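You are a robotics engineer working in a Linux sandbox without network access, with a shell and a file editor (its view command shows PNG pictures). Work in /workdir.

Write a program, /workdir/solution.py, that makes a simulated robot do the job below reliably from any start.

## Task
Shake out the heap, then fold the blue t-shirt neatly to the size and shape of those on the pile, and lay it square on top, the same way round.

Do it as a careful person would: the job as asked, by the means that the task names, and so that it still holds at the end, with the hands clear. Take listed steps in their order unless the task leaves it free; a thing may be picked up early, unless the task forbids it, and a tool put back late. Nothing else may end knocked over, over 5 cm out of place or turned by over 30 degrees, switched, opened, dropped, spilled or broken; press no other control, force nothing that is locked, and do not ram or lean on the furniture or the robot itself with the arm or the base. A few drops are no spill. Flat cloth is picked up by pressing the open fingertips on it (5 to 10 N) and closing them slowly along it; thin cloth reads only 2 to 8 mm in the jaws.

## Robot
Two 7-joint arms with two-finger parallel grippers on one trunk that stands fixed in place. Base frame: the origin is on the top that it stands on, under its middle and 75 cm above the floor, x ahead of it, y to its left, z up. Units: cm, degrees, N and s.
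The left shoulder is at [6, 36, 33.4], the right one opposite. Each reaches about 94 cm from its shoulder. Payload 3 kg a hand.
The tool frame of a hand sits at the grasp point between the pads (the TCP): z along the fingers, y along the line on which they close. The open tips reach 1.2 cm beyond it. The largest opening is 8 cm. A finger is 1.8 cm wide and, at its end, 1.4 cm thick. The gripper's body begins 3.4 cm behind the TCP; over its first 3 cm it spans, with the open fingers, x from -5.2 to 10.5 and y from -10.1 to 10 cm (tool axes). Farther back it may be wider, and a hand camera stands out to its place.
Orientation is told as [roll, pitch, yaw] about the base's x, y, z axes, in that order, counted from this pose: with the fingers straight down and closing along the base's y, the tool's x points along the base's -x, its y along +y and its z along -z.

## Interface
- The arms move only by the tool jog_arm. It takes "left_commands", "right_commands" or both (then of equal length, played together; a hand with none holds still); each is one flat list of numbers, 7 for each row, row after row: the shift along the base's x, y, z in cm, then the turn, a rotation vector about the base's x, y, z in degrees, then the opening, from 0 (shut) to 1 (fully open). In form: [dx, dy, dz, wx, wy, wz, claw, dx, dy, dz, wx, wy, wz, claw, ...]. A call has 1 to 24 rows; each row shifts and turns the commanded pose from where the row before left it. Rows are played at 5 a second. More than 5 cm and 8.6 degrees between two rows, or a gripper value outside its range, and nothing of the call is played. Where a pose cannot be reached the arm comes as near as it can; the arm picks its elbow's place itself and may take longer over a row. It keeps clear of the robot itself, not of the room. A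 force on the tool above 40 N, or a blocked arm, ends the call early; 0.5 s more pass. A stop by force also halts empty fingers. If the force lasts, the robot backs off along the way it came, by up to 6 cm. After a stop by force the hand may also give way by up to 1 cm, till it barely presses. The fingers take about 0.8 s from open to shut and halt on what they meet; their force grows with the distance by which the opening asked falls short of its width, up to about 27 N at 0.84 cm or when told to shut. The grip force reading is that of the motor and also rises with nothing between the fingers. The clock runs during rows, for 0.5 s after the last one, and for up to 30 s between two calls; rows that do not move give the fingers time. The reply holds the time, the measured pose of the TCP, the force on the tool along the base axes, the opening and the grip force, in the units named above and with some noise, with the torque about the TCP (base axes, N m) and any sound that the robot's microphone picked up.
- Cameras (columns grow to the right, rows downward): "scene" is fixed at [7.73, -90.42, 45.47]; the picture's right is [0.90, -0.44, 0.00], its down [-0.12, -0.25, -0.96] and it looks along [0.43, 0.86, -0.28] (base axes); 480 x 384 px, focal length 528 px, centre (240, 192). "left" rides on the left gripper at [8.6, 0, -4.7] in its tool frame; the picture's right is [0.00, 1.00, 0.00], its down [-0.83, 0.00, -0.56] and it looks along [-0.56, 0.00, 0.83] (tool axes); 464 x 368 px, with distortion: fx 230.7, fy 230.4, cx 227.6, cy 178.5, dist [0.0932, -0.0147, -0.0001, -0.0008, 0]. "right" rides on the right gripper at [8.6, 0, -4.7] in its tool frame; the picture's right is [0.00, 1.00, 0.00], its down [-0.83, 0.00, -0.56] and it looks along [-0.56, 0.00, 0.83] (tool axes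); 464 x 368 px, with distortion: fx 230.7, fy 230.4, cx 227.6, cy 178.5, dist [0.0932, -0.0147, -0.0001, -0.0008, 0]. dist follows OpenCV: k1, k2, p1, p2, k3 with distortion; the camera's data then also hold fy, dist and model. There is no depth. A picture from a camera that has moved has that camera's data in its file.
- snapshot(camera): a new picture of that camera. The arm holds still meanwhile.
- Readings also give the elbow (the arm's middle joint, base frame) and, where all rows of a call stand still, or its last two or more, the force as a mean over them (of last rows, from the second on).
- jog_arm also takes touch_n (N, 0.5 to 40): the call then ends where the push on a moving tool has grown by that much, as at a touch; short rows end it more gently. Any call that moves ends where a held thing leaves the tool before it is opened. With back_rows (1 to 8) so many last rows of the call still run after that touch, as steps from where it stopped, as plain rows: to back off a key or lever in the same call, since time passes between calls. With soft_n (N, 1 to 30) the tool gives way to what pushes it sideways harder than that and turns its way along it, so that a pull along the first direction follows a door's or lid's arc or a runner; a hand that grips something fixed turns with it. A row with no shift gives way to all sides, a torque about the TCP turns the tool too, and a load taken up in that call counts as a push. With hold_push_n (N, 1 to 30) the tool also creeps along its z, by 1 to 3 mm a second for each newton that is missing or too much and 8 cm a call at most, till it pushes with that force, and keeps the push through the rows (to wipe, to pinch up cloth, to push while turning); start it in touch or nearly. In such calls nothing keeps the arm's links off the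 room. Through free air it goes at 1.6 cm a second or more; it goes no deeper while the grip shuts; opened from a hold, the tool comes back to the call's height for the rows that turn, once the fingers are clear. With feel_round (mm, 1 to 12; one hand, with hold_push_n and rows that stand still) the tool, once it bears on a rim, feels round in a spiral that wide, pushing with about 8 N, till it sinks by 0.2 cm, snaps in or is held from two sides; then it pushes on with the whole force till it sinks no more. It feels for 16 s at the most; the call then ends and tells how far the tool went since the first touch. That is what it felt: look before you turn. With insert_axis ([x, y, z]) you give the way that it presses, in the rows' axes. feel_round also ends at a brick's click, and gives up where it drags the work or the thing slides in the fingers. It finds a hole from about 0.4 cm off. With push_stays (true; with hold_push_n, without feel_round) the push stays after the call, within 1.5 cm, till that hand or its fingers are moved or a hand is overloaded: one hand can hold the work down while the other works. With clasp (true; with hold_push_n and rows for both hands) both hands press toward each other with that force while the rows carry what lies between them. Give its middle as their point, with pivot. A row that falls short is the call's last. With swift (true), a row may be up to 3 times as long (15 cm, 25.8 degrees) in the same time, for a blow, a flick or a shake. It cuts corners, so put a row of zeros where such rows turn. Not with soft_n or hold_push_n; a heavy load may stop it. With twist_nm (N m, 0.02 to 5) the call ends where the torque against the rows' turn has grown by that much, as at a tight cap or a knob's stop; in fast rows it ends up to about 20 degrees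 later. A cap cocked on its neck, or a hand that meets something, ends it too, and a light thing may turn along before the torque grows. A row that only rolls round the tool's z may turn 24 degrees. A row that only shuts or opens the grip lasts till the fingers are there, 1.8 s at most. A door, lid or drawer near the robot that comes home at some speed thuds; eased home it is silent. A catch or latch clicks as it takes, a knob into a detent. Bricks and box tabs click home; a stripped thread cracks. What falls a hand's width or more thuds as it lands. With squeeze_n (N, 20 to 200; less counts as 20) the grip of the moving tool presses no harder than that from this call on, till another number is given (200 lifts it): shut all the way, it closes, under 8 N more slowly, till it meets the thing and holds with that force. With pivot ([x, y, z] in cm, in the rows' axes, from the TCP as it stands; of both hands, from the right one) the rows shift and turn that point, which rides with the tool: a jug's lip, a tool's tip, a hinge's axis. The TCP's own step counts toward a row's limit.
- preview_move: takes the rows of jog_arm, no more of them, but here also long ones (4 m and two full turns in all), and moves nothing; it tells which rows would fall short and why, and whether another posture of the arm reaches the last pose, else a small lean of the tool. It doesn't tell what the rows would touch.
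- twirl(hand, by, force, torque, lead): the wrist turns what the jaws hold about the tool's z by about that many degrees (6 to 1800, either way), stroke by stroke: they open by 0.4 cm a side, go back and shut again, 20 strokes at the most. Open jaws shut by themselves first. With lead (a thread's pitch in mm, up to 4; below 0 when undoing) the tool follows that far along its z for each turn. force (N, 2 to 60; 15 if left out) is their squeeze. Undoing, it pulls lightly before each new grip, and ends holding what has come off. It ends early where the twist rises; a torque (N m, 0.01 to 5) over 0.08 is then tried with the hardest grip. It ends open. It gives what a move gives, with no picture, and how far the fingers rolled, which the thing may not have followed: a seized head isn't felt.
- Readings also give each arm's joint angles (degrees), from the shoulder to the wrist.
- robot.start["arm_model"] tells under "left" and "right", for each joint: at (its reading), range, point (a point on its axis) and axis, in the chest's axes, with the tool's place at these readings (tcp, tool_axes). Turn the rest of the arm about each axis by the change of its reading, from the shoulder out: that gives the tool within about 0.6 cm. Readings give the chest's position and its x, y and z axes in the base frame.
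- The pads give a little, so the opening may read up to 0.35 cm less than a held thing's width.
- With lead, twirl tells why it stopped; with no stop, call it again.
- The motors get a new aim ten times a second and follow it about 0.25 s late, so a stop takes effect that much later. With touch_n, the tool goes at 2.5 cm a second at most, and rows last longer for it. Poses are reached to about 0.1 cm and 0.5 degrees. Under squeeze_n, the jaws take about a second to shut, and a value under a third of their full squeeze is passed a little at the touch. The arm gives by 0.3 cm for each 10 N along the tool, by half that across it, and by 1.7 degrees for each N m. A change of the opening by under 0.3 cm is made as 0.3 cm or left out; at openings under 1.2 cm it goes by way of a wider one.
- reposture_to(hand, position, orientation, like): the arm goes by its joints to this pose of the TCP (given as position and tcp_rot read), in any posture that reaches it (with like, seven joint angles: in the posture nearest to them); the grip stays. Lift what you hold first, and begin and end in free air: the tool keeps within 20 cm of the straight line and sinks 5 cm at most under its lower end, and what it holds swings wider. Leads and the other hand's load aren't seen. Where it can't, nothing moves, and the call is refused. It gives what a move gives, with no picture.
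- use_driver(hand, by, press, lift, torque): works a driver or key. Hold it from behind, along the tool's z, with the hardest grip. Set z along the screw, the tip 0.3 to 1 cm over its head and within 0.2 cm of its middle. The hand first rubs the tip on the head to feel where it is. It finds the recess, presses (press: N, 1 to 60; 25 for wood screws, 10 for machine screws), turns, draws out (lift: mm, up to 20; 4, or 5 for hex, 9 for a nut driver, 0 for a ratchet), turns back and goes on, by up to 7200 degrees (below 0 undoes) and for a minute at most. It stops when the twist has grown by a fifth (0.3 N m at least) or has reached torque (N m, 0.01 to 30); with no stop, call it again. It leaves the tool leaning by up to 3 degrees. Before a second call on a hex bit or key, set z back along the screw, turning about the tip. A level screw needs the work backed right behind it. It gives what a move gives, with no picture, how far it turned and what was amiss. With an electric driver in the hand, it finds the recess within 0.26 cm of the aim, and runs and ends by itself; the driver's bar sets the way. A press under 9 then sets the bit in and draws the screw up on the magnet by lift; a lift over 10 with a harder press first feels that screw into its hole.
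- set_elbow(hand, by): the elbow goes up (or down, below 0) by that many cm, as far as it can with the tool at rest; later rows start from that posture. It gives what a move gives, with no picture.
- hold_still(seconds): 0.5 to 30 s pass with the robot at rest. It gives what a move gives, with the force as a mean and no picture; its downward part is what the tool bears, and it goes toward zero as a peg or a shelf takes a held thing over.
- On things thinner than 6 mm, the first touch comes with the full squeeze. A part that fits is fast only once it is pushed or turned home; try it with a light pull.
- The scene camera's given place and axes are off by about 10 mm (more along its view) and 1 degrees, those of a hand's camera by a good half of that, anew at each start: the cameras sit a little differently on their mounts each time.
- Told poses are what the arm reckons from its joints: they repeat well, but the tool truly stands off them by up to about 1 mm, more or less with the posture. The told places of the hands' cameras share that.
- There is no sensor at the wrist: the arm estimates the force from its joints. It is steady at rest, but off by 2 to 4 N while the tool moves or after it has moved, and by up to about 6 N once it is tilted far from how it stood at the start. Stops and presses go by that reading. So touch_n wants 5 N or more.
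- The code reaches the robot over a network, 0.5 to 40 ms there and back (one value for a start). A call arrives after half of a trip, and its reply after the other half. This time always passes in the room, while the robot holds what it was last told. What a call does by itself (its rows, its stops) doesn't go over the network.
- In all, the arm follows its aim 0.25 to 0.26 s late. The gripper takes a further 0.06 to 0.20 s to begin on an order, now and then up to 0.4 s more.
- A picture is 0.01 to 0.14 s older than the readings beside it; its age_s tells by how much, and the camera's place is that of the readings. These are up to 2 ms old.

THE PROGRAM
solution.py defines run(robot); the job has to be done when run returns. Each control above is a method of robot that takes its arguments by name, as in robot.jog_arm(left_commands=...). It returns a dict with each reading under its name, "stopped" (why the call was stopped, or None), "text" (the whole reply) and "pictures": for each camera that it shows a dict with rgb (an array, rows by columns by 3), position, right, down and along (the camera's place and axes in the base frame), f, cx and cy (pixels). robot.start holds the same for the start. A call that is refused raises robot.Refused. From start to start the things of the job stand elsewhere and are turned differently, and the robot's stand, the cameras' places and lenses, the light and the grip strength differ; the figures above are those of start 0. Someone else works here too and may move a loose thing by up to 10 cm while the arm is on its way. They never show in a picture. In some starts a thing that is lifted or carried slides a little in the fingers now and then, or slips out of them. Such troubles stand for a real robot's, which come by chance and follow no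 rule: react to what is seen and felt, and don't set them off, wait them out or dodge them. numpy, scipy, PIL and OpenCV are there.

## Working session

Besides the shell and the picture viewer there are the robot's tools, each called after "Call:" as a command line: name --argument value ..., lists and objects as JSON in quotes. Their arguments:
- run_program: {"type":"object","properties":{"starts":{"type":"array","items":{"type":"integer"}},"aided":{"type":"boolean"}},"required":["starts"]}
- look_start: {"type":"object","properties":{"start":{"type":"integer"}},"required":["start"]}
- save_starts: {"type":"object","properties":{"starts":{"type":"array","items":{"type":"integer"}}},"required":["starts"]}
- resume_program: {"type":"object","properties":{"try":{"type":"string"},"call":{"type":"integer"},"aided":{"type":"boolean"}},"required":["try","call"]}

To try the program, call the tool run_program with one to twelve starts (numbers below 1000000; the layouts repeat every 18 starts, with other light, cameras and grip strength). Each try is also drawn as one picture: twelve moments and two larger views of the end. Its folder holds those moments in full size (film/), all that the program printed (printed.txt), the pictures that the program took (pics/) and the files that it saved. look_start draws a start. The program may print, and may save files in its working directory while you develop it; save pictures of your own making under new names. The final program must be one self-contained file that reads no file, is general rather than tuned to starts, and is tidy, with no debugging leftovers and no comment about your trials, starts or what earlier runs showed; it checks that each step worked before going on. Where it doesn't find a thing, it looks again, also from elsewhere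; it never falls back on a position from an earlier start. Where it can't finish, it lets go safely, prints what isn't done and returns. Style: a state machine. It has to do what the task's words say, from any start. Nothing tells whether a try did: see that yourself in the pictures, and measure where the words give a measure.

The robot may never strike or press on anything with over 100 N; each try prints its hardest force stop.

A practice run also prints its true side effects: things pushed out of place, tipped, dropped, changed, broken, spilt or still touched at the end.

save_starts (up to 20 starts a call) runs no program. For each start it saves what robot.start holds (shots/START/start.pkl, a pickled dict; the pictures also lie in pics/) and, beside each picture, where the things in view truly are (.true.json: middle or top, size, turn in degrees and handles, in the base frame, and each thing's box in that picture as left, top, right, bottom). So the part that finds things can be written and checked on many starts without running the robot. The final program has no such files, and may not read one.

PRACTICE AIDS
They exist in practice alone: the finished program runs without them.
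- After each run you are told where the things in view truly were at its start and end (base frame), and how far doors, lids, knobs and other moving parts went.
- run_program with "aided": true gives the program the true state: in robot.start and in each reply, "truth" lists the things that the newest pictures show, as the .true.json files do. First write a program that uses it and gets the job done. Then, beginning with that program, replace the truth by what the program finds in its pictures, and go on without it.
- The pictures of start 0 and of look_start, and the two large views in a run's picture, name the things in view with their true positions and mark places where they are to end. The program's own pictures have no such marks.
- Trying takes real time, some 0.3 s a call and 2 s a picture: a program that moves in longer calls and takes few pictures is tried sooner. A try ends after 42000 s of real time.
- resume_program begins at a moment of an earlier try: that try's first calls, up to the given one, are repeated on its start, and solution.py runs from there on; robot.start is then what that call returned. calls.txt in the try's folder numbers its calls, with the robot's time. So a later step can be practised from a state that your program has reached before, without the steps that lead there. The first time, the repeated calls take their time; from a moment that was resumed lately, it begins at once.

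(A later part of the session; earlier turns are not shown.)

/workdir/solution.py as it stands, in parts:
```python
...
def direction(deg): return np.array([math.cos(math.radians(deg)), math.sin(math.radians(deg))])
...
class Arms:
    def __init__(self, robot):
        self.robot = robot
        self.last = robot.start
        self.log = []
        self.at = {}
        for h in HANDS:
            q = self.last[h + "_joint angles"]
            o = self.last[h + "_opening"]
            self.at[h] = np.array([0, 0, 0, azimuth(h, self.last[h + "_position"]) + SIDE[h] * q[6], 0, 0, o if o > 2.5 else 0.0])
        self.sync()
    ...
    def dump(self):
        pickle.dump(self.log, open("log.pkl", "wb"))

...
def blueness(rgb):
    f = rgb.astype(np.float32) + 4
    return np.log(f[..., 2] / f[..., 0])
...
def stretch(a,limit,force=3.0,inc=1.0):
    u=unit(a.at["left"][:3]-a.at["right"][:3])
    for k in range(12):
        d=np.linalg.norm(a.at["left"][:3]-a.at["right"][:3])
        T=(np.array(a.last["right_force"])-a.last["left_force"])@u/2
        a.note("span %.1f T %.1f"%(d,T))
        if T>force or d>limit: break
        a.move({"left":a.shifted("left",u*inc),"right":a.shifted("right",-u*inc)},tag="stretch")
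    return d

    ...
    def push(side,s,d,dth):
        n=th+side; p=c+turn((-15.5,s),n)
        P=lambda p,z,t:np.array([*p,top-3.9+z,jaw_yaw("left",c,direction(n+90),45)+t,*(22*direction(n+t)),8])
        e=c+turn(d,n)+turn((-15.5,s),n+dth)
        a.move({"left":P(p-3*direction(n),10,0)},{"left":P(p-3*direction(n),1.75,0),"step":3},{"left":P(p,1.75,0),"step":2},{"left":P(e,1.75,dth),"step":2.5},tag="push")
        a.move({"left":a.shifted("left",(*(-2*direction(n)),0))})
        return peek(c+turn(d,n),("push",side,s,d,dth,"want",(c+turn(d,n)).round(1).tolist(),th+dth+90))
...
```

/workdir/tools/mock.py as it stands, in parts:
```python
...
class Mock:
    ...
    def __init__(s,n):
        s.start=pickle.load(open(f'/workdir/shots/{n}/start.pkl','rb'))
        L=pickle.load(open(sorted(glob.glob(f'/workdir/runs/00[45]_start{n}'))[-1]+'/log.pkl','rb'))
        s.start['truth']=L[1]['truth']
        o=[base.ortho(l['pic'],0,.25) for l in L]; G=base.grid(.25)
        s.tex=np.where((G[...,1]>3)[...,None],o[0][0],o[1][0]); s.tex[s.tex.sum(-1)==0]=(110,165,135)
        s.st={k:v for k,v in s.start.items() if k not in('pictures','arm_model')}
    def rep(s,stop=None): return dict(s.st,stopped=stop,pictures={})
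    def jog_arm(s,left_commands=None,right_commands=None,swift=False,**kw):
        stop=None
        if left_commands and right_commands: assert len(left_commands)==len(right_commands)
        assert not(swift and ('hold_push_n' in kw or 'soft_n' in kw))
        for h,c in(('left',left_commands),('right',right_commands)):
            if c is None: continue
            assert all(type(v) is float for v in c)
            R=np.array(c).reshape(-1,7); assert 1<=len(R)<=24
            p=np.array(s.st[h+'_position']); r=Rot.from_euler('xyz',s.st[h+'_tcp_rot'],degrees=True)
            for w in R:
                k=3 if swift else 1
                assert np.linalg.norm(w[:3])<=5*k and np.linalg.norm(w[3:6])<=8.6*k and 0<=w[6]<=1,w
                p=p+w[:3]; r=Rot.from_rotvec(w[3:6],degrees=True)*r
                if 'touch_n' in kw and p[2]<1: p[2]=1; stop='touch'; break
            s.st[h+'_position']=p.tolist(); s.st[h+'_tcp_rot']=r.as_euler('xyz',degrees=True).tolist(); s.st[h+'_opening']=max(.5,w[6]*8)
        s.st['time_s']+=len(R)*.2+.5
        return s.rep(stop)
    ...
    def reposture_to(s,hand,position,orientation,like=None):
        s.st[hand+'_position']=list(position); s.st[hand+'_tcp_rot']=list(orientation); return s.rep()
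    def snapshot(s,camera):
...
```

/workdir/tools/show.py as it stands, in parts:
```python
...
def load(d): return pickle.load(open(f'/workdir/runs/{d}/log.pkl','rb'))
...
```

```bash
cd /workdir && grep -h STOP runs/*/notes.txt | sed -E 's/.*STOP//' | cut -c1-220 | sort | uniq -c | sort -rn | head -20; grep -h "^shut\|^lift" runs/008_*/notes.txt | sed -E 's/ q=\[[^]]*\]//g; s/l\[.*r\[/r[/' | cut -c1-110 | head -24; grep -h stretch runs/008_start{5,10,14}/notes.txt | sed -E 's/ q=\[[^]]*\]//g' | cut -c1-170; grep -h "look\|^HH" runs/012_start10/notes.txt | cut -c1-260
```

```text
      5  stopped in row 6 (left hand): the force on the tool changed by as much as was asked; the commanded pose now lies on the row's line, as far along as the tool got
      3  stopped in row 7 (left hand): the force on the tool passed its limit at 40 N (the readings are from after the stop); the commanded pose is now the measured one
      2  stopped in row 6 (left hand): the held thing left the tool; the commanded pose is now the measured one
      1  stopped in row 8 (left hand): the force on the tool passed its limit at 40 N (the readings are from after the stop); the commanded pose is now the measured one
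      1  stopped in row 8 (left hand): the force on the tool changed by as much as was asked; the commanded pose now lies on the row's line, as far along as the tool got
      1  stopped in row 8 (left hand): the arm was blocked; the commanded pose is now the measured one
      1  stopped in row 7 (left hand): the force on the tool passed its limit at 53 N (the readings are from after the stop); the commanded pose is now the measured one
      1  stopped in row 7 (left hand): the force on the tool changed by as much as was asked; the commanded pose now lies on the row's line, as far along as the tool got
      1  stopped in row 6 (left hand): the force on the tool passed its limit at 71 N (the readings are from after the stop); the commanded pose is now the measured one
      1  stopped in row 4 (left hand): the force on the tool passed its limit at 40 N (the readings are from after the stop); the commanded pose is now the measured one
      1  stopped in row 3 (left hand): the force on the tool passed its limit at 40 N (the readings are from after the stop); the commanded pose is now the measured one
      1  stopped in row 16 (left hand): the force on the tool passed its limit at 40 N (the readings are from after the stop); the commanded pose is now the measured one
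      1  stopped in row 10 (left hand): the force on the tool passed its limit at 72 N (the readings are from after the stop); the commanded pose is now the measured one
      1  stopped in row 1 (left hand): the force on the tool passed its limit at 42 N (the readings are from after the stop); the commanded pose is now the measured one
      1  stopped in row 1 (left hand): the arm was blocked (arm near the other arm); the commanded pose is now the measured one
shut n=5S dt=2.2 t=9.8 real=75 r[45,-20,6,23,0,0] err=0.2/0 F=[0,2,1] o=1.12/28
lift n=10S dt=2.5 t=12.3 real=77 r[48,0,88,45,43,36] err=0.1/0 F=[2,1,-2] o=1.07/26
shut n=5S dt=1.5 t=7.7 real=53 r[49,-15,6,26,0,0] err=0.1/0 F=[0,0,0] o=1.41/6
lift n=10S dt=2.5 t=10.2 real=81 r[48,0,88,45,42,37] err=0.2/0 F=[-1,0,-3] o=1.02/34
shut n=5S dt=3.3 t=10.4 real=136 r[46,-25,6,16,0,0] err=0.1/0 F=[0,2,1] o=1.01/35
lift n=10S dt=2.6 t=13.0 real=96 r[48,0,88,45,42,36] err=0.1/0 F=[2,-1,-4] o=0.94/32
shut n=5S dt=2.9 t=10.4 real=100 r[49,-18,6,23,0,0] err=0.1/0 F=[0,0,0] o=1.15/39
lift n=10S dt=2.5 t=12.9 real=80 r[48,0,88,45,42,37] err=0.1/0 F=[1,0,-1] o=1.15/38
shut n=5S dt=1.6 t=7.8 real=75 r[50,-19,6,22,0,0] err=0.1/0 F=[0,0,2] o=1.15/13
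lift n=10S dt=2.7 t=10.5 real=89 r[48,0,88,45,42,36] err=0.1/0 F=[-1,-1,0] o=0.89/35
shut n=5S dt=1.7 t=8.7 real=62 r[44,-26,6,15,0,0] err=0.1/0 F=[0,0,1] o=1.52/7
lift n=10S dt=3.4 t=12.1 real=110 r[48,0,88,45,42,36] err=0.0/0 F=[-1,0,-1] o=1.15/25
shut n=5S dt=2.4 t=9.5 real=94 r[48,-19,6,22,0,0] err=0.1/0 F=[0,0,0] o=0.95/34
lift n=10S dt=2.6 t=12.1 real=77 r[48,0,88,45,43,36] err=0.1/0 F=[2,0,-3] o=0.90/37
shut n=5S dt=1.6 t=9.1 real=45 r[51,-14,6,26,0,0] err=0.0/0 F=[1,-2,2] o=1.66/3
lift n=10S dt=2.6 t=11.7 real=85 r[48,0,88,45,42,37] err=0.1/0 F=[2,-2,-2] o=1.07/28
shut n=5S dt=1.6 t=9.1 real=64 r[50,-19,6,21,0,0] err=0.1/0 F=[0,1,2] o=1.87/6
lift n=10S dt=2.5 t=11.6 real=88 r[48,0,88,45,42,36] err=0.2/0 F=[0,3,0] o=1.16/20
shut n=5S dt=1.5 t=8.9 real=62 r[49,-19,6,21,0,0] err=0.1/0 F=[0,0,3] o=1.98/6
lift n=10S dt=3.3 t=12.2 real=97 r[48,0,88,45,42,37] err=0.2/0 F=[-1,-2,-1] o=0.99/20
shut n=5S dt=1.8 t=8.3 real=72 r[48,-19,6,22,0,0] err=0.1/0 F=[2,0,4] o=0.92/23
lift n=10S dt=2.6 t=10.9 real=78 r[48,0,88,45,43,37] err=0.1/0 F=[0,-1,0] o=0.82/37
shut n=5S dt=1.6 t=10.0 real=65 r[44,-24,6,17,0,0] err=0.1/0 F=[0,1,1] o=1.44/7
lift n=10S dt=2.7 t=12.7 real=86 r[48,0,88,45,43,36] err=0.1/0 F=[-1,1,-2] o=0.97/38
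stretch n=1 dt=0.7 t=44.1 real=14 l[50,34,70,0,0,0] err=0.1/0 F=[0,-9,0] o=0.66/18 r[50,-40,70,0,0,1] err=0.2/0 F=[-2,8,-1] o=0.75/12
SNAP scene stretched 26 [[[55.3, 7.4, 41.9], [47.6, 34.2, 69.1], [50.9, 6.4, 34.3], [50.3, -40.0, 63.8]], [53.1, -26.8, 49.7], 0.13]
stretch n=1 dt=0.7 t=45.7 real=13 l[50,34,70,0,0,0] err=0.1/0 F=[0,-6,-1] o=0.73/11 r[50,-40,70,1,0,0] err=0.2/0 F=[0,7,-2] o=0.44/37
SNAP scene stretched 26 [[[54.4, 6.2, 43.5], [47.6, 34.2, 68.5], [49.6, 14.2, 28.9], [48.5, -39.6, 69.8]], [51.6, -20.9, 40.5], 0.11]
stretch n=1 dt=0.7 t=41.2 real=18 l[50,34,70,0,0,0] err=0.2/0 F=[0,-11,-2] o=0.81/13 r[50,-40,70,1,0,0] err=0.2/0 F=[0,10,-1] o=0.41/36
SNAP scene stretched 26 [[[56.0, 9.9, 44.5], [46.9, 32.4, 68.5], [49.0, 4.2, 35.2], [53.2, -39.6, 62.5]], [51.4, -28.9, 52.3], 0.13]
look n=6S dt=2.2 t=72.4 real=3 l[48,18,58,0,-20,0] err=0.1/0 F=[0,2,0] o=8.00/0 q=[17,-1,2,81,8,119,22] r[48,-18,58,0,-20,0] err=0.1/0 F=[0,0,0] o=8.00/0 q=[-27,-2,45,81,8,119,21]
HH n=24S dt=6.3 t=88.1 real=46 l[69,17,16,-90,0,0] err=0.1/0 F=[0,0,0] o=0.25/8 q=[7,31,11,101,-7,48,-68] r[69,-29,16,90,0,0] err=0.2/0 F=[1,2,-2] o=0.44/11 q=[-36,37,48,107,-34,52,-62]
HH n=4S dt=1.5 t=89.6 real=16 l[84,16,3,-90,15,-4] err=0.1/0 F=[0,0,2] o=0.25/8 q=[9,65,7,67,-11,33,-70] r[84,-29,2,90,7,1] err=0.1/1 F=[1,0,-2] o=0.42/11 q=[-16,70,34,64,-42,50,-67]
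look n=6S dt=1.8 t=93.7 real=1 l[48,18,58,0,-19,0] err=0.0/1 F=[1,1,0] o=7.98/0 q=[10,-2,9,81,8,119,22] r[48,-18,58,0,-20,0] err=0.1/0 F=[-1,0,0] o=8.00/0 q=[-32,-2,51,81,8,119,21]
look n=6S dt=2.0 t=114.8 real=1 l[48,18,58,0,-20,0] err=0.1/0 F=[0,0,0] o=8.00/0 q=[-5,-2,24,81,8,119,22] r[48,-18,58,0,-20,0] err=0.1/0 F=[1,1,-1] o=7.96/0 q=[-16,-1,35,80,8,119,22]
look n=5S dt=1.7 t=131.0 real=1 l[48,18,58,0,-20,0] err=0.1/0 F=[2,1,-1] o=7.98/0 q=[-12,-1,31,81,8,119,22] r[48,-18,58,0,-20,0] err=0.1/0 F=[0,0,0] o=7.98/0 q=[-30,-1,49,80,8,119,22]
```

```bash
mkdir -p /workdir/s && cd /workdir && cat > s/1_arms.py <<'E'
"""Shake out a heaped t-shirt, fold it like those on the pile and lay it square on top.

The job is a state machine (class Job). The shirt is shaken out, spread by two corners until its
hem lies free, and laid face up by the hem. Its sides and then its lower half are folded under.
Both hands are needed to move the folded shirt, so the pile is slid to where both reach it, the
shirt is drawn onto it, and the pile is slid back to its place. The left hand's camera checks every
step, and what it shows decides the next one.

Units are cm, degrees and N. Points and directions in the table's plane are complex numbers x + iy.
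"""
import itertools
import math
from collections import Counter, namedtuple

import cv2
import numpy as np
from scipy import ndimage, optimize
from scipy.sparse.csgraph import dijkstra
from scipy.spatial.transform import Rotation

# The robot
HANDS = ("left", "right")
OTHER = {"left": "right", "right": "left"}
SIDE = {"left": 1, "right": -1}
SHOULDER = {"left": 6 + 36j, "right": 6 - 36j}
SHOULDER_Z = 33.4
HAND_LENGTH = 20.7             # from the wrist to the grasp point
WRIST_OFFSET = 8.8             # from the wrist to the tool's axis
WRIST_SPAN = (26.0, 69.5)      # how near to its shoulder and how far from it a wrist may be
FINGERTIP = 1.2                # beyond the grasp point
WIDE = 8.0                     # the largest opening
REST = {"left": 35 + 52j, "right": 39 - 45j}

# The shirt
SHIRT_LENGTH = 66.5            # from the collar's tips to the hem
HEM_WIDTH = 47.5
EMBLEM_DROP = 21.7             # from the collar's tips to the middle of the emblem
PILE_HEIGHT = 3.9

# Where both arms can work together
WORK_AREA = (10 - 48j, 10 + 35j, 48 + 35j, 62 + 31j, 86 + 30j, 86 - 48j)
SPREAD_Y = -6.0


class Trouble(Exception):
    """A step went wrong; letting go and looking again may mend it."""


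class GiveUp(Exception):
    """The job cannot be finished."""


# ---------------------------------------------------------------------------------- geometry

def unit(vector):
    return vector / np.maximum(np.abs(vector), 1e-9)


def heading(vector):
    return np.degrees(np.angle(vector))


def toward(degrees):
    return np.exp(1j * np.radians(degrees))


def wrap(degrees, period=360.0):
    return (degrees + period / 2) % period - period / 2


def azimuth(hand, spot):
    return heading(spot - SHOULDER[hand])


def overreach(hand, spot, z, lean):
    """By how much the wrist would be too near or too far, with the fingers leaning so."""
    tilt = np.radians(np.abs(lean))
    level, upright = unit(lean) * np.sin(tilt), -np.cos(tilt)
    out = spot - SHOULDER[hand] - HAND_LENGTH * level
    up = z - SHOULDER_Z - HAND_LENGTH * upright
    along = np.real(out * np.conj(level)) + up * upright
    across = np.sqrt(np.maximum(np.abs(out) ** 2 + up ** 2 - along ** 2, 0))
    span = np.hypot(along, across - WRIST_OFFSET)
    return np.maximum(0, np.maximum(WRIST_SPAN[0] - span, span - WRIST_SPAN[1]))


def least_lean(hand, spot, z, floor=0.0):
    """The smallest lean that reaches the spot and keeps the gripper's body above the floor."""
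    limit = int(min(90, 20 + 5 * max(0, z - floor - 2)))
    leans = unit(spot - SHOULDER[hand]) * np.array(sorted(range(-min(limit, 40), limit + 1), key=abs))
    return leans[np.argmin(overreach(hand, spot, z, leans))]


def reaches(hand, spot):
    return overreach(hand, spot, 2, least_lean(hand, spot, 2)) < 1.2


def pose(hand, spot, z, yaw, opening, lean=None):
    """A hand's pose: x, y, z, yaw, the fingers' lean toward x and y, and the opening."""
    lean = least_lean(hand, spot, z) if lean is None else complex(lean)
    return np.array([spot.real, spot.imag, z, yaw, lean.real, lean.imag, opening])


def raised(hand_pose, by):
    return hand_pose + [0, 0, by, 0, 0, 0, 0]


def jaw_yaw(hand, spot, crease):
    """The easier of the two yaws at which the jaws close across this direction."""
    easiest = azimuth(hand, spot) - 20 * SIDE[hand]
    return easiest + wrap(heading(crease) - easiest, 180)


def attitude(hand_pose):
    _, _, _, yaw, lean_x, lean_y, _ = hand_pose
    return (Rotation.from_rotvec([lean_y, -lean_x, 0], degrees=True)
            * Rotation.from_euler("z", yaw, degrees=True))


def share_out(first, second):
    """Which hand takes which of two spots, or None where they cannot be held together."""
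    for left, right in sorted([(first, second), (second, first)], key=lambda pair: -pair[0].imag):
        uncrossed = left.imag - right.imag > -8
        if uncrossed and abs(left - right) > 20 and reaches("left", left) and reaches("right", right):
            return {"left": left, "right": right}
    return None


# -------------------------------------------------------------------------------------- arms

class Arms:
    """Moves both hands through poses and handles cloth with them."""

    def __init__(self, robot):
        self.robot = robot
        self.table_z = 0.0
        self.at = {}
        for hand in HANDS:
            spot = complex(*robot.start[hand + "_position"][:2])
            yaw = azimuth(hand, spot) + SIDE[hand] * robot.start[hand + "_joint angles"][6]
            self.at[hand] = pose(hand, spot, 0, yaw, robot.start[hand + "_opening"])
        self.read(robot.start)

    def read(self, reply):
        self.reply = reply
        for hand, now in self.at.items():
            turn = Rotation.from_euler("xyz", reply[hand + "_tcp_rot"], degrees=True)
            x, y, z = turn.apply([0, 0, -1])
            lean = unit(complex(x, y)) * math.degrees(math.acos(np.clip(-z, -1, 1)))
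            upright = Rotation.from_rotvec([-lean.imag, lean.real, 0], degrees=True) * turn
            yaw = now[3] + wrap(upright.as_rotvec(degrees=True)[2] - now[3])
            self.at[hand] = np.array([*reply[hand + "_position"], yaw, lean.real, lean.imag, now[6]])

    def spot(self, hand):
        return complex(*self.at[hand][:2])

    def height(self, hand):
        return self.at[hand][2] - self.table_z

    def holds(self, hand):
        return self.at[hand][6] == 0 and self.reply[hand + "_opening"] > 0.1

    def line(self):
        """The middle, heading and length of the line from the right hand to the left one."""
        left, right = self.spot("left"), self.spot("right")
        return (left + right) / 2, 90 + wrap(heading(left - right) - 90), abs(left - right)

    def shifted(self, hand, by=0j, up=0.0, opening=None):
        goal = self.at[hand] + [by.real, by.imag, up, 0, 0, 0, 0]
        if opening is not None:
            goal[6] = opening
        return goal

    def play(self, tracks, **options):
        """Plays one pose a row for each hand; returns the hands that fell short."""
        for first in range(0, len(next(iter(tracks.values()))), 24):
            commands = {}
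            for hand, track in tracks.items():
                rows = commands[hand + "_commands"] = []
                for goal in track[first:first + 24]:
                    shift = goal[:3] - self.at[hand][:3]
                    turn = (attitude(goal) * attitude(self.at[hand]).inv()).as_rotvec(degrees=True)
                    size = max(np.linalg.norm(shift) / 4.99, np.linalg.norm(turn) / 8.59)
                    if size > 1:
                        commands["swift"] = True
                    rows += (np.append(shift, turn) / max(1, size / 3)).tolist()
                    rows.append(float(np.clip(goal[6] / WIDE, 0, 1)))
                    self.at[hand] = goal
            try:
                self.read(self.robot.jog_arm(**commands, **options))
            except self.robot.Refused as refusal:
                self.read(self.reply)
                raise Trouble(f"a move was refused: {refusal}") from refusal
            if self.reply["stopped"] and "touch_n" not in options:
                raise Trouble(self.reply["stopped"])
        return [hand for hand, track in tracks.items()
                if abs(self.spot(hand) - complex(*track[-1][:2])) > 2
                or np.linalg.norm((self.at[hand] - track[-1])[3:6]) > 12]

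    def move(self, *legs, **options):
        """Goes straight from leg to leg. A leg gives poses by hand, and a step or a number of rows."""
        tracks = {hand: [self.at[hand]] for hand in HANDS if any(hand in leg for leg in legs)}
        for leg in legs:
            ways = {hand: leg.get(hand, track[-1]) - track[-1] for hand, track in tracks.items()}
            rows = math.ceil(max(leg.get("rows", 1),
                                 *(np.linalg.norm(way[:3]) / leg.get("step", 12) for way in ways.values()),
                                 *(np.linalg.norm(way[3:6]) / 20 for way in ways.values())))
            for hand, track in tracks.items():
                track += [track[-1] + ways[hand] * (row + 1) / rows for row in range(rows)]
        return self.play({hand: track[1:] for hand, track in tracks.items()}, **options)

    def travel(self, **goals):
        """Takes empty hands through free air, by another posture where the straight way fails."""
        low = {hand: self.shifted(hand, up=14 - self.height(hand)) for hand in goals if self.height(hand) < 12}
        short = self.move(low, goals) if low else self.move(goals)
        for hand, goal in goals.items():
            if hand in short or abs(self.reply[hand + "_joint angles"][2]) > 45:
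                self.reposture(hand, goal, needed=hand in short)

    def reposture(self, hand, goal, needed):
        facing = azimuth(hand, complex(*goal[:2]))
        elbow_up = [-SIDE[hand] * facing, 10, 0, 110, 0, 60, SIDE[hand] * (goal[3] - facing)]
        try:
            reply = self.robot.reposture_to(hand=hand, position=goal[:3].tolist(),
                                            orientation=attitude(goal).as_euler("xyz", degrees=True).tolist(),
                                            like=[float(angle) for angle in elbow_up])
        except self.robot.Refused as refusal:
            if needed:
                raise Trouble(f"the {hand} hand cannot get there: {refusal}") from refusal
        else:
            self.at[hand] = goal
            self.read(reply)

    def rest(self, hand):
        return pose(hand, REST[hand], 40, -20 * SIDE[hand], WIDE)

    def feel_table(self, spot):
        self.travel(left=pose("left", spot, 12, 0, WIDE))
        self.move({"left": pose("left", spot, 4, 0, WIDE), "step": 3})
        self.move({"left": self.shifted("left", up=-6), "step": 0.4}, touch_n=6)
        if not self.reply["stopped"]:
            raise Trouble("the table was not felt")
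        self.table_z = self.at["left"][2] - FINGERTIP

    def pinch(self, grips, opening=4.0, thickness=0.5):
        """Presses the open fingertips on the cloth and closes them. grips: (spot, yaw) by hand."""
        surface = max(self.table_z, 0.0)
        down = {}
        for hand, (spot, yaw) in grips.items():
            lean = least_lean(hand, spot, 2)
            down[hand] = pose(hand, spot, surface + FINGERTIP + thickness + 0.02 * abs(lean), yaw, opening, lean)
        self.travel(**{hand: raised(down[hand], 10) if hand in grips else self.rest(hand) for hand in HANDS})
        self.move({**{hand: raised(goal, 2) for hand, goal in down.items()}, "step": 4.5}, {**down, "step": 2.1})
        self.move({**{hand: self.shifted(hand) for hand in grips}, "rows": 3 + 3 * (surface - self.table_z)},
                  {hand: self.shifted(hand, opening=0) for hand in grips}, hold_push_n=8)
        self.check_hold(grips)

    def pinch_pair(self, spots, **how):
        """Pinches two spots so that both creases lie along the line between them."""
        course = 90 + wrap(heading(spots["left"] - spots["right"]) - 90)
        self.pinch({"left": (spots["left"], course - 180), "right": (spots["right"], course)}, **how)

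    def check_hold(self, hands):
        for hand in hands:
            if not self.holds(hand):
                raise Trouble(f"the {hand} hand holds no cloth")

    def sweep(self, ways, floor=0.0):
        """Takes held cloth through one (spot, height, yaw) a row, leaning the hands as they need."""
        tracks = {}
        for hand, way in ways.items():
            lean = complex(*self.at[hand][4:6])
            tracks[hand] = []
            for spot, height, yaw in way:
                z = self.table_z + height
                change = least_lean(hand, spot, z, self.table_z + floor) - lean
                lean += unit(change) * min(abs(change), 16)
                tracks[hand].append(pose(hand, spot, z, yaw, 0, lean))
        self.play(tracks)
        self.check_hold(ways)

    def lead(self, stops, steps):
        """Leads each holding hand straight through its (spot, height) stops, at one step a leg."""
        ways = {hand: [(self.spot(hand), self.height(hand), self.at[hand][3])] for hand in stops}
        for leg, step in enumerate(steps):
            moves = {hand: (stops[hand][leg][0] - way[-1][0], stops[hand][leg][1] - way[-1][1])
                     for hand, way in ways.items()}
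            rows = max(1, *(math.ceil(math.hypot(abs(by), up) / step) for by, up in moves.values()))
            for hand, (by, up) in moves.items():
                spot, height, yaw = ways[hand][-1]
                ways[hand] += [(spot + by * part, height + up * part, yaw)
                               for part in np.arange(1, rows + 1) / rows]
        self.sweep({hand: way[1:] for hand, way in ways.items()})

    def carry(self, *stops, floor=0.0):
        """Carries the line between both hands through (middle, heading, length, height, step) stops."""
        now = np.array([*self.line(), (self.height("left") + self.height("right")) / 2])
        twist = {hand: self.at[hand][3] - now[1].real for hand in HANDS}
        ways = {hand: [] for hand in HANDS}
        for *goal, step in stops:
            change = np.abs(goal - now)
            farthest = math.hypot(change[0], change[3]) + (change[2] + math.radians(change[1]) * goal[2]) / 2
            for middle, *rest in np.linspace(now, goal, max(1, math.ceil(farthest / step)) + 1)[1:]:
                course, length, height = np.real(rest)
                for hand in HANDS:
                    ways[hand].append((middle + SIDE[hand] * toward(course) * length / 2, height, course + twist[hand]))
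            now = np.array(goal)
        self.sweep(ways, floor)

    def tension(self):
        pull = np.subtract(self.reply["right_force"], self.reply["left_force"]) / 2
        return (complex(*pull[:2]) / toward(self.line()[1])).real

    def tauten(self, longest):
        """Parts the hands until the cloth between them pulls; returns a length just short of that."""
        while self.tension() < 3 and self.line()[2] < longest:
            apart = toward(self.line()[1]) * (1.3 if self.tension() < 1.5 else 0.7)
            if self.move({hand: self.shifted(hand, SIDE[hand] * apart) for hand in HANDS}):
                break
            longest -= 0.1
        return self.line()[2] - 1 - min(self.tension(), 15) / 6

    def release(self, opening=3.5):
        shut = [hand for hand in HANDS if self.at[hand][6] < 1]
        if shut:
            self.move({hand: self.shifted(hand, opening=opening) for hand in shut},
                      {**{hand: self.shifted(hand, up=6, opening=opening) for hand in shut}, "step": 3})
E
cat > s/2_vision.py <<'E'


# ------------------------------------------------------------------------------------ seeing

CELL = 0.3
GRID = np.arange(0, 118, CELL)[:, None] + 1j * np.arange(-80, 100, CELL)
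FINGER_ROW = 235               # the fingers show below this row of a hand's picture

Place = namedtuple("Place", "spot angle")


def project(picture, mount, spots, z):
    """Columns and rows of points; mount corrects the camera's told place and axes."""
    axes = np.array([picture["right"], picture["down"], picture["along"]])
    world = np.stack(np.broadcast_arrays(np.real(spots), np.imag(spots), z), axis=-1) - picture["position"]
    local = (world @ axes.T - mount[:3]) @ Rotation.from_rotvec(mount[3:], degrees=True).as_matrix()
    x, y = (local[..., k] / np.maximum(local[..., 2], 1e-3) for k in (0, 1))
    k1, k2, p1, p2, k3 = picture.get("dist", np.zeros(5))
    r2 = np.minimum(x * x + y * y, 3)
    bulge = 1 + r2 * (k1 + r2 * (k2 + r2 * k3))
    return (picture["cx"] + picture["f"] * (x * bulge + 2 * p1 * x * y + p2 * (r2 + 2 * x * x)),
            picture["cy"] + picture.get("fy", picture["f"]) * (y * bulge + 2 * p2 * x * y + p1 * (r2 + 2 * y * y)))


def tints(rgb):
    """Log blue over red, log blue over green and log brightness, each counted from the table's grey."""
    red, green, blue = np.moveaxis(np.log(cv2.GaussianBlur(rgb.astype(np.float32), (0, 0), 0.6) + 6), -1, 0)
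    tint = np.stack([blue - red, blue - green, green], axis=-1)
    grey = (np.abs(tint[..., 0] - 0.1) < 0.3) & (np.abs(tint[..., 1] - 0.03) < 0.13) & (green > 4.4)
    return tint - np.median(tint[grey], axis=0) if grey.any() else tint


def cells(spots):
    """The grid's (column, row) of each spot."""
    index = (np.asarray(spots) - GRID[0, 0]) / CELL
    return np.round(np.stack([index.imag, index.real], axis=-1)).astype(np.int32)


def sample(layer, spots):
    column, row = np.moveaxis(cells(spots), -1, 0)
    return layer[np.clip(row, 0, GRID.shape[0] - 1), np.clip(column, 0, GRID.shape[1] - 1)]


def polygon(corners):
    return cv2.fillPoly(np.zeros(GRID.shape, np.uint8), [cells(corners)], 1) > 0


def hull(spots):
    return cv2.fillConvexPoly(np.zeros(GRID.shape, np.uint8), cv2.convexHull(cells(spots)), 1) > 0


def clearance(mask):
    """How far each cell is from the mask."""
    return cv2.distanceTransform((~mask).astype(np.uint8), cv2.DIST_L2, 5) * CELL


def blobs(mask, least_area):
    """The mask's connected parts, the largest first."""
    labels, _ = ndimage.label(ndimage.binary_opening(mask))
    areas = np.bincount(labels.ravel())[1:] * CELL ** 2
    return [labels == k + 1 for k in np.argsort(-areas) if areas[k] > least_area]


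def rectangle(place, size, margin=0.0):
    """The corners of a rectangle whose size is length + i width."""
    half = size / 2 + margin * (1 + 1j)
    return place.spot + toward(place.angle) * np.array([half, -half.conjugate(), -half, half.conjugate()])


class Plan:
    """What some pictures show of a level plane, drawn from straight above."""

    def __init__(self, pictures, mount, z):
        tint = np.zeros(GRID.shape + (3,), np.float32)
        self.seen = np.zeros(GRID.shape, bool)
        for picture in pictures:
            column, row = (part.astype(np.float32) for part in project(picture, mount, GRID, z))
            fresh = (column > 0) & (column < picture["rgb"].shape[1] - 1) & (row > 0) & (row < FINGER_ROW) & ~self.seen
            tint[fresh] = cv2.remap(tints(picture["rgb"]), column, row, cv2.INTER_LINEAR)[fresh]
            self.seen |= fresh
        self.blueness, over_green, brightness = np.moveaxis(tint, -1, 0)
        self.cloth = ndimage.binary_fill_holes((self.blueness > 0.28) & (over_green > 0.12))
        self.grey = self.seen & (np.abs(self.blueness) < 0.14) & (np.abs(over_green) < 0.08) & (brightness > -0.5)

    def prints(self):
        """Each shirt print in view: the emblem's orange middle and the way from it to the lettering."""
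        inside = clearance(~self.cloth) > 1
        found = []
        for blob in blobs(inside & (self.blueness < -0.4), 5):
            emblem = GRID[blob].mean()
            ring = inside & (np.abs(np.abs(GRID - emblem) - 9.6) < 3.2)
            letters = GRID[ring & (self.blueness < 0.7 * np.median(self.blueness[ring]))] - emblem
            axis = unit(letters.sum())
            for band in (3.5, 2.0):
                letters = letters[np.abs((letters / axis).real - 7.7) < band]
                if len(letters) * CELL ** 2 < 10:
                    break
                across = 1j * unit(np.sqrt(np.mean((letters - letters.mean()) ** 2)))
                axis = across if (across / axis).real > 0 else -across
            else:
                found.append(Place(emblem, heading(axis)))
        return found

    def print_near(self, spot, within):
        near = [found for found in self.prints() if abs(found.spot - spot) < within]
        return min(near, key=lambda found: abs(found.spot - spot), default=None)


def fit_mount(pictures, emblem, z):
    """The correction of the camera's mount under which all pictures agree on where the emblem is."""
    level = np.zeros(6)
    sightings = []
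    for picture in pictures:
        found = Plan([picture], level, z).print_near(emblem, 6)
        if found:
            sightings.append((picture, project(picture, level, found.spot, z)))

    def misfit(guess):
        spot = emblem + complex(*guess[6:8])
        pixels = [np.subtract(project(picture, guess[:6], spot, z + guess[8]), seen) for picture, seen in sightings]
        return np.concatenate([*np.divide(pixels, 0.5), guess[:6] / 0.5, guess[8:] / 0.2])

    if len(sightings) >= 4:
        fit = optimize.least_squares(misfit, np.zeros(9))
        if np.abs(fit.fun).max() < 6:
            return fit.x[:6]
    raise Trouble("the pictures of the pile do not agree")


class Shirt:
    """The shirt's silhouette as it lies."""

    def __init__(self, mask, prints):
        self.mask = mask
        self.spots = GRID[mask]
        contour = max(cv2.findContours(mask.astype(np.uint8), cv2.RETR_EXTERNAL, cv2.CHAIN_APPROX_NONE)[0], key=len)
        self.corners = GRID[tuple(cv2.approxPolyDP(contour, 1 / CELL, True)[:, 0, ::-1].T)]
        self.print = next((found for found in prints if sample(mask, found.spot)), None)

    def ends(self):
        return max(itertools.combinations(self.corners, 2), key=lambda pair: abs(pair[0] - pair[1]))

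    def tip(self, direction):
        return self.corners[np.argmax((self.corners / direction).real)]

    def inward(self, corner):
        return unit(self.spots[np.abs(self.spots - corner) < 7].mean() - corner)

    def grip(self, corner):
        return corner + 2.5 * self.inward(corner)

    def cover(self, origin, axis, along, across):
        """The share of a rectangle, given in axes from the origin, that the shirt covers."""
        local = np.arange(*along)[:, None] + 1j * np.arange(*across)
        return sample(self.mask, origin + axis * local).mean()

    def hem(self):
        """The two corners of a hem that lies free, with the shirt to the left of the way between them."""
        def fit(pair):
            start, axis, width = pair[0], unit(pair[1] - pair[0]), abs(pair[1] - pair[0])
            beside = max(self.cover(start, axis, ends, (0, 16)) for ends in ((-9, -4), (width + 4, width + 9)))
            return (self.cover(start, axis, (2, width - 2), (2, 20)) - beside
                    - self.cover(start, axis, (-3, width + 3), (-7, -2)) - abs(width - HEM_WIDTH) / 100)

        pairs = [pair for pair in itertools.permutations(self.corners, 2)
                 if abs(abs(pair[1] - pair[0]) - HEM_WIDTH) < 7 and fit(pair) > 0.75]
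        return max(pairs, key=fit, default=None)


class Front:
    """A silhouette with its print up, measured down from the collar's tips and across to the left."""

    DOWN = np.arange(-6, 76, CELL)
    ACROSS = np.arange(-42, 42, CELL)

    def __init__(self, mask, shirt_print):
        self.mask = mask
        self.emblem = shirt_print.spot
        self.axis = toward(shirt_print.angle)
        self.neck = self.emblem - EMBLEM_DROP * self.axis
        local = self.local(GRID[mask])
        self.tips = []
        for side in (1, -1):
            collar = local[np.abs(side * local.imag - 7.5) < 3.5]
            self.tips.append(self.spot(collar[collar.real < collar.real.min() + 0.6].mean() - 0.3))
        self.neck = np.mean(self.tips)
        self.axis = unit(self.axis + unit(self.emblem - self.neck))
        self.length = self.bottom(0)

    def local(self, spot):
        return (spot - self.neck) / self.axis

    def spot(self, local):
        return self.neck + self.axis * local

    def collar_shows(self):
        emblem = self.local(self.emblem)
        return abs(abs(self.tips[0] - self.tips[1]) - 15) < 3.5 and abs(emblem - EMBLEM_DROP) < 2

    def bottom(self, across):
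        """How far down the cloth reaches, about this far to the left of the middle."""
        covered = sample(self.mask, self.spot(self.DOWN[:, None] + 1j * (across + np.arange(-3, 3.1))))
        return np.median(np.where(covered, self.DOWN[:, None], 0).max(axis=0))

    def edge(self, side, start, end):
        """The points of the left (1) or right (-1) edge between two levels, in the front's own axes."""
        down = np.arange(start, end, 0.5)
        covered = sample(self.mask, self.spot(down[:, None] + 1j * self.ACROSS))
        return down + 1j * side * np.where(covered, side * self.ACROSS, 0).max(axis=1)

    def edge_line(self, side, start, end):
        """That edge as a straight line, across by down, and how far the edge strays from it."""
        edge = self.edge(side, start, end)
        line = np.poly1d(np.polyfit(edge.real, edge.imag, 1))
        return line, np.abs(edge.imag - line(edge.real)).max()

    def folded(self, side):
        return np.abs(self.edge(side, 8, 26).imag).max() < 19

    def packet(self):
        """The place and size of a folded shirt, and how far its edges stray from that rectangle."""
        slope = np.mean([self.edge_line(side, 6, self.length - 2)[0][1] for side in (1, -1)])
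        upright = unit(1 + 1j * slope)
        left, right = ((self.edge(side, 6, self.length - 2) / upright).imag for side in (1, -1))
        middle = complex(self.length / 2, (np.median(left) + np.median(right)) / 2)
        stray = max(np.abs(edge - np.median(edge)).max() for edge in (left, right))
        return (Place(self.spot(middle * upright), heading(self.axis * upright)),
                complex(self.length, np.median(left) - np.median(right)), stray)
E
cat > s/3_pile.py <<'E'


# -------------------------------------------------------------------------- sliding the pile

PUSH_LEAN = 22.0               # the fingers lean toward the pile, so that they touch only its foot
PUSH_HEIGHT = 1.75
GYRATION = 240.0               # the square of the radius at which the table's friction acts on the pile


class Push:
    """A push with both open fingertips on one side of the pile, along an arc between two places.

    The places may hold arrays, which rates many pushes at once.
    """

    def __init__(self, start, end, size):
        self.start = start
        self.swing = end.angle - start.angle
        self.way = (end.spot - start.spot) / toward(start.angle + self.swing / 2) / np.sinc(self.swing / 360)
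        quarter = np.round(heading(self.way) / 90)
        self.facing = toward(90 * quarter)
        self.length = np.maximum(np.real(self.way / self.facing), 1e-3)
        self.slant = np.imag(self.way / self.facing) / self.length
        depth = np.where(quarter % 2, size.imag, size.real) / 2
        self.offset = -GYRATION * np.radians(self.swing) / self.length - depth * self.slant
        self.contact = self.facing * (-depth - FINGERTIP + 1j * self.offset)
        self.steady = (np.abs(self.slant) < 0.35) & (np.abs(self.offset) < np.where(quarter % 2, 10, 3))

    def place(self, part):
        turned = self.swing * part
        return Place(self.start.spot + self.way * part * toward(self.start.angle + turned / 2) * np.sinc(turned / 360),
                     self.start.angle + turned)

    def fingers(self, part):
        """Where the fingers are after this part of the push, and which way they push."""
        spot, angle = self.place(part)
        return spot + toward(angle) * self.contact, toward(angle) * self.facing

    def within_reach(self, hand):
        misses = [overreach(hand, spot - back * facing, PUSH_HEIGHT, PUSH_LEAN * facing)
                  for back, (spot, facing) in ((3, self.fingers(0)), (0, self.fingers(0.5)), (0, self.fingers(1)))]
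        return sum(misses) == 0

    def cost(self, size, room, footing):
        """room: the clearance from all that is in the way; footing: that from the table's edges."""
        possible = self.steady & (self.within_reach("left") | self.within_reach("right"))
        for part in (0, 0.5, 1):
            possible &= sample(room, self.fingers(part)[0]) > 7
        for part in (0.35, 0.7, 1):
            spot, angle = self.place(part)
            possible &= sample(footing, spot) > 10
            for corner in rectangle(Place(0, 0), size):
                possible &= sample(room, spot + toward(angle) * corner) > 1
        effort = 10 + self.length * (0.1 + 0.004 * self.length + 6 * self.slant ** 2) + 0.1 * self.offset ** 2
        return np.where(possible, effort, np.inf)


def next_move(start, goal, size, room, footing, bare):
    """The first move of the easiest way to the goal: a Push, or a place to drag a bare pile to."""
    chance = np.random.default_rng(0)
    parts = chance.uniform(-0.1, 1.1, 500)
    scatter = chance.choice([3, 9], 500) * (chance.normal(size=500) + 1j * chance.normal(size=500))
    drags = np.append(np.outer([3, 6, 10, 15], toward(np.arange(0, 360, 30))), goal.spot - start.spot)
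    near = np.array([(0, 0), (0, 3), (0, -3), (1j, 0), (-1j, 0)])
    spots = np.concatenate([[start.spot], start.spot + drags,
                            start.spot + parts * (goal.spot - start.spot) + scatter, goal.spot + near[:, 0]])
    angles = np.concatenate([np.full(1 + len(drags), start.angle),
                             start.angle + parts * (goal.angle - start.angle) + chance.normal(0, 8, 500),
                             goal.angle + near[:, 1].real])
    costs = Push(Place(spots[:, None], angles[:, None]), Place(spots, angles), size).cost(size, room, footing)
    pushed = costs[0].copy()
    if bare:
        for node, drag in enumerate(drags, 1):
            clear = sample(room, rectangle(Place(spots[node], start.angle), size)).min() > 1
            if clear and sample(footing, spots[node]) > 10 and reaches("left", spots[node]):
                costs[0, node] = min(pushed[node], 25 + 2 * abs(drag))
    effort, before = dijkstra(costs, indices=0, return_predecessors=True)
    miss = np.abs(spots - goal.spot) + np.abs(angles - goal.angle) / 3
    total = np.where(miss < min(2, miss[0]), effort + 12 * miss, np.inf)
    node = int(np.argmin(total))
    if not np.isfinite(total[node]):
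        return None
    while before[node] != 0:
        node = before[node]
    place = Place(spots[node], angles[node])
    return Push(start, place, size) if pushed[node] <= costs[0, node] else place
E
cat > s/4_job.py <<'E'


# ----------------------------------------------------------------------------------- the job

class Job:
    """The state machine. Each state is a method that returns the next state, or None at the end."""

    VISITS = {"survey": 5, "shake": 12, "spread": 16, "lay_flat": 14, "turn_over": 6, "fold_side": 14,
              "fold_bottom": 7, "draw": 4, "return_pile": 5, "recover": 20}

    def __init__(self, robot):
        self.robot = robot
        self.arms = Arms(robot)
        self.visits = Counter()
        self.done = []             # the states that have handled the shirt, in their order
        self.undone = "the shirt is not folded and not on the pile"
        self.resume = self.survey  # where to go on after trouble
        self.mount = np.zeros(6)
        self.table = None
        self.size = None           # of a folded shirt: length + i width
        self.home = None           # where the pile belongs
        self.pile = None           # where it is
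        self.pile_print = None     # the place of the topmost print, in the pile's axes
        self.pile_height = PILE_HEIGHT
        self.shirt = None
        self.front = None
        self.grips = None

    def work(self):
        state = self.survey
        try:
            while state:
                state = self.step(state)
        except GiveUp as reason:
            self.wind_up()
            print(f"Not done: {self.undone} ({reason}).")

    def step(self, state):
        name = state.__name__
        self.visits[name] += 1
        if self.visits[name] > self.VISITS.get(name, 80):
            raise GiveUp(f"the step '{name}' did not succeed")
        try:
            return state()
        except Trouble:
            self.done.append("trouble")
            return self.recover

    # Looking

    def picture(self, spot, z, yaw=0.0, lean=None):
        self.arms.travel(left=pose("left", spot, z, yaw, WIDE, lean), right=self.arms.rest("right"))
        return self.robot.snapshot(camera="left")["pictures"]["left"]

    def overview(self, y=3.0):
        """Two pictures that together show the table from the robot to its far edge."""
        z = 59 + 0.6 * min(y, 0)
        return [self.picture(complex(39, y), z, lean=-24), self.picture(complex(44, y), z - 1, lean=-5)]

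    def plan(self, pictures, height):
        return Plan(pictures, self.mount, self.arms.table_z + height)

    def spot_pile(self, pictures, within):
        """Updates the pile's place from its topmost print; tells whether that was seen."""
        expected = self.pile.spot + toward(self.pile.angle) * self.pile_print.spot
        found = self.plan(pictures, self.pile_height).print_near(expected, within)
        if found:
            angle = wrap(found.angle - self.pile_print.angle)
            self.pile = Place(found.spot - toward(angle) * self.pile_print.spot, angle)
        return found is not None

    def find_pile(self):
        for aside, within in ((0, 14), (-12, 22), (12, 30)):
            pictures = self.overview(np.clip(self.pile.spot.imag + aside, -10, 55))
            if self.spot_pile(pictures, within):
                return pictures
        raise GiveUp("the pile is not to be seen")

    def beside_pile(self, pictures, height):
        """The shirt: the largest piece of blue cloth in the pictures that is not the pile."""
        plan = self.plan(pictures, height)
        eye = pictures[-1]["position"]
        foot = rectangle(self.pile, self.size, 2.5)
        top = foot + (foot - complex(*eye[:2])) * self.pile_height / eye[2]
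        on_top = (clearance(self.table) < 3) | (GRID.real < 55)
        pieces = blobs(plan.cloth & on_top & ~hull(np.append(foot, top)), 150)
        return Shirt(pieces[0], plan.prints()) if pieces else None

    def find_shirt(self, height=0.6):
        for y in (3, -18, 35):
            self.shirt = self.beside_pile(self.overview(y), height)
            if self.shirt:
                return
        raise GiveUp("the shirt is not to be seen")

    # Getting ready

    def survey(self):
        """Finds the table, the pile and the heap, and gauges the camera on the pile's print."""
        aside = 6 * (self.visits["survey"] - 1)
        pictures = self.overview(3 - aside) + self.overview(45 + aside)
        plan = self.plan(pictures, 0)
        surface = blobs(ndimage.binary_opening(plan.grey, iterations=8), 1500)
        prints = self.plan(pictures[::-1], PILE_HEIGHT).prints()
        piles = [found for piece in blobs(plan.cloth, 700) for found in prints if sample(piece, found.spot)]
        if not surface or not piles:
            return self.survey
        self.table = hull(GRID[surface[0]])
        free = clearance(plan.cloth | ~self.table) * (np.abs(np.abs(GRID - SHOULDER["left"]) - 55) < 15)
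        self.arms.feel_table(GRID.flat[np.argmax(free)])

        emblem = piles[0].spot
        yaws = azimuth("left", emblem) + np.array([-75, 0, 75])
        close = [self.picture(emblem - toward(yaw) * 6, 34, yaw) for yaw in yaws]
        self.mount = fit_mount(pictures + close, emblem, self.arms.table_z + PILE_HEIGHT)
        plans = [self.plan([picture], PILE_HEIGHT) for picture in close + pictures]
        found = self.plan(pictures[::-1], PILE_HEIGHT).print_near(emblem, 6)
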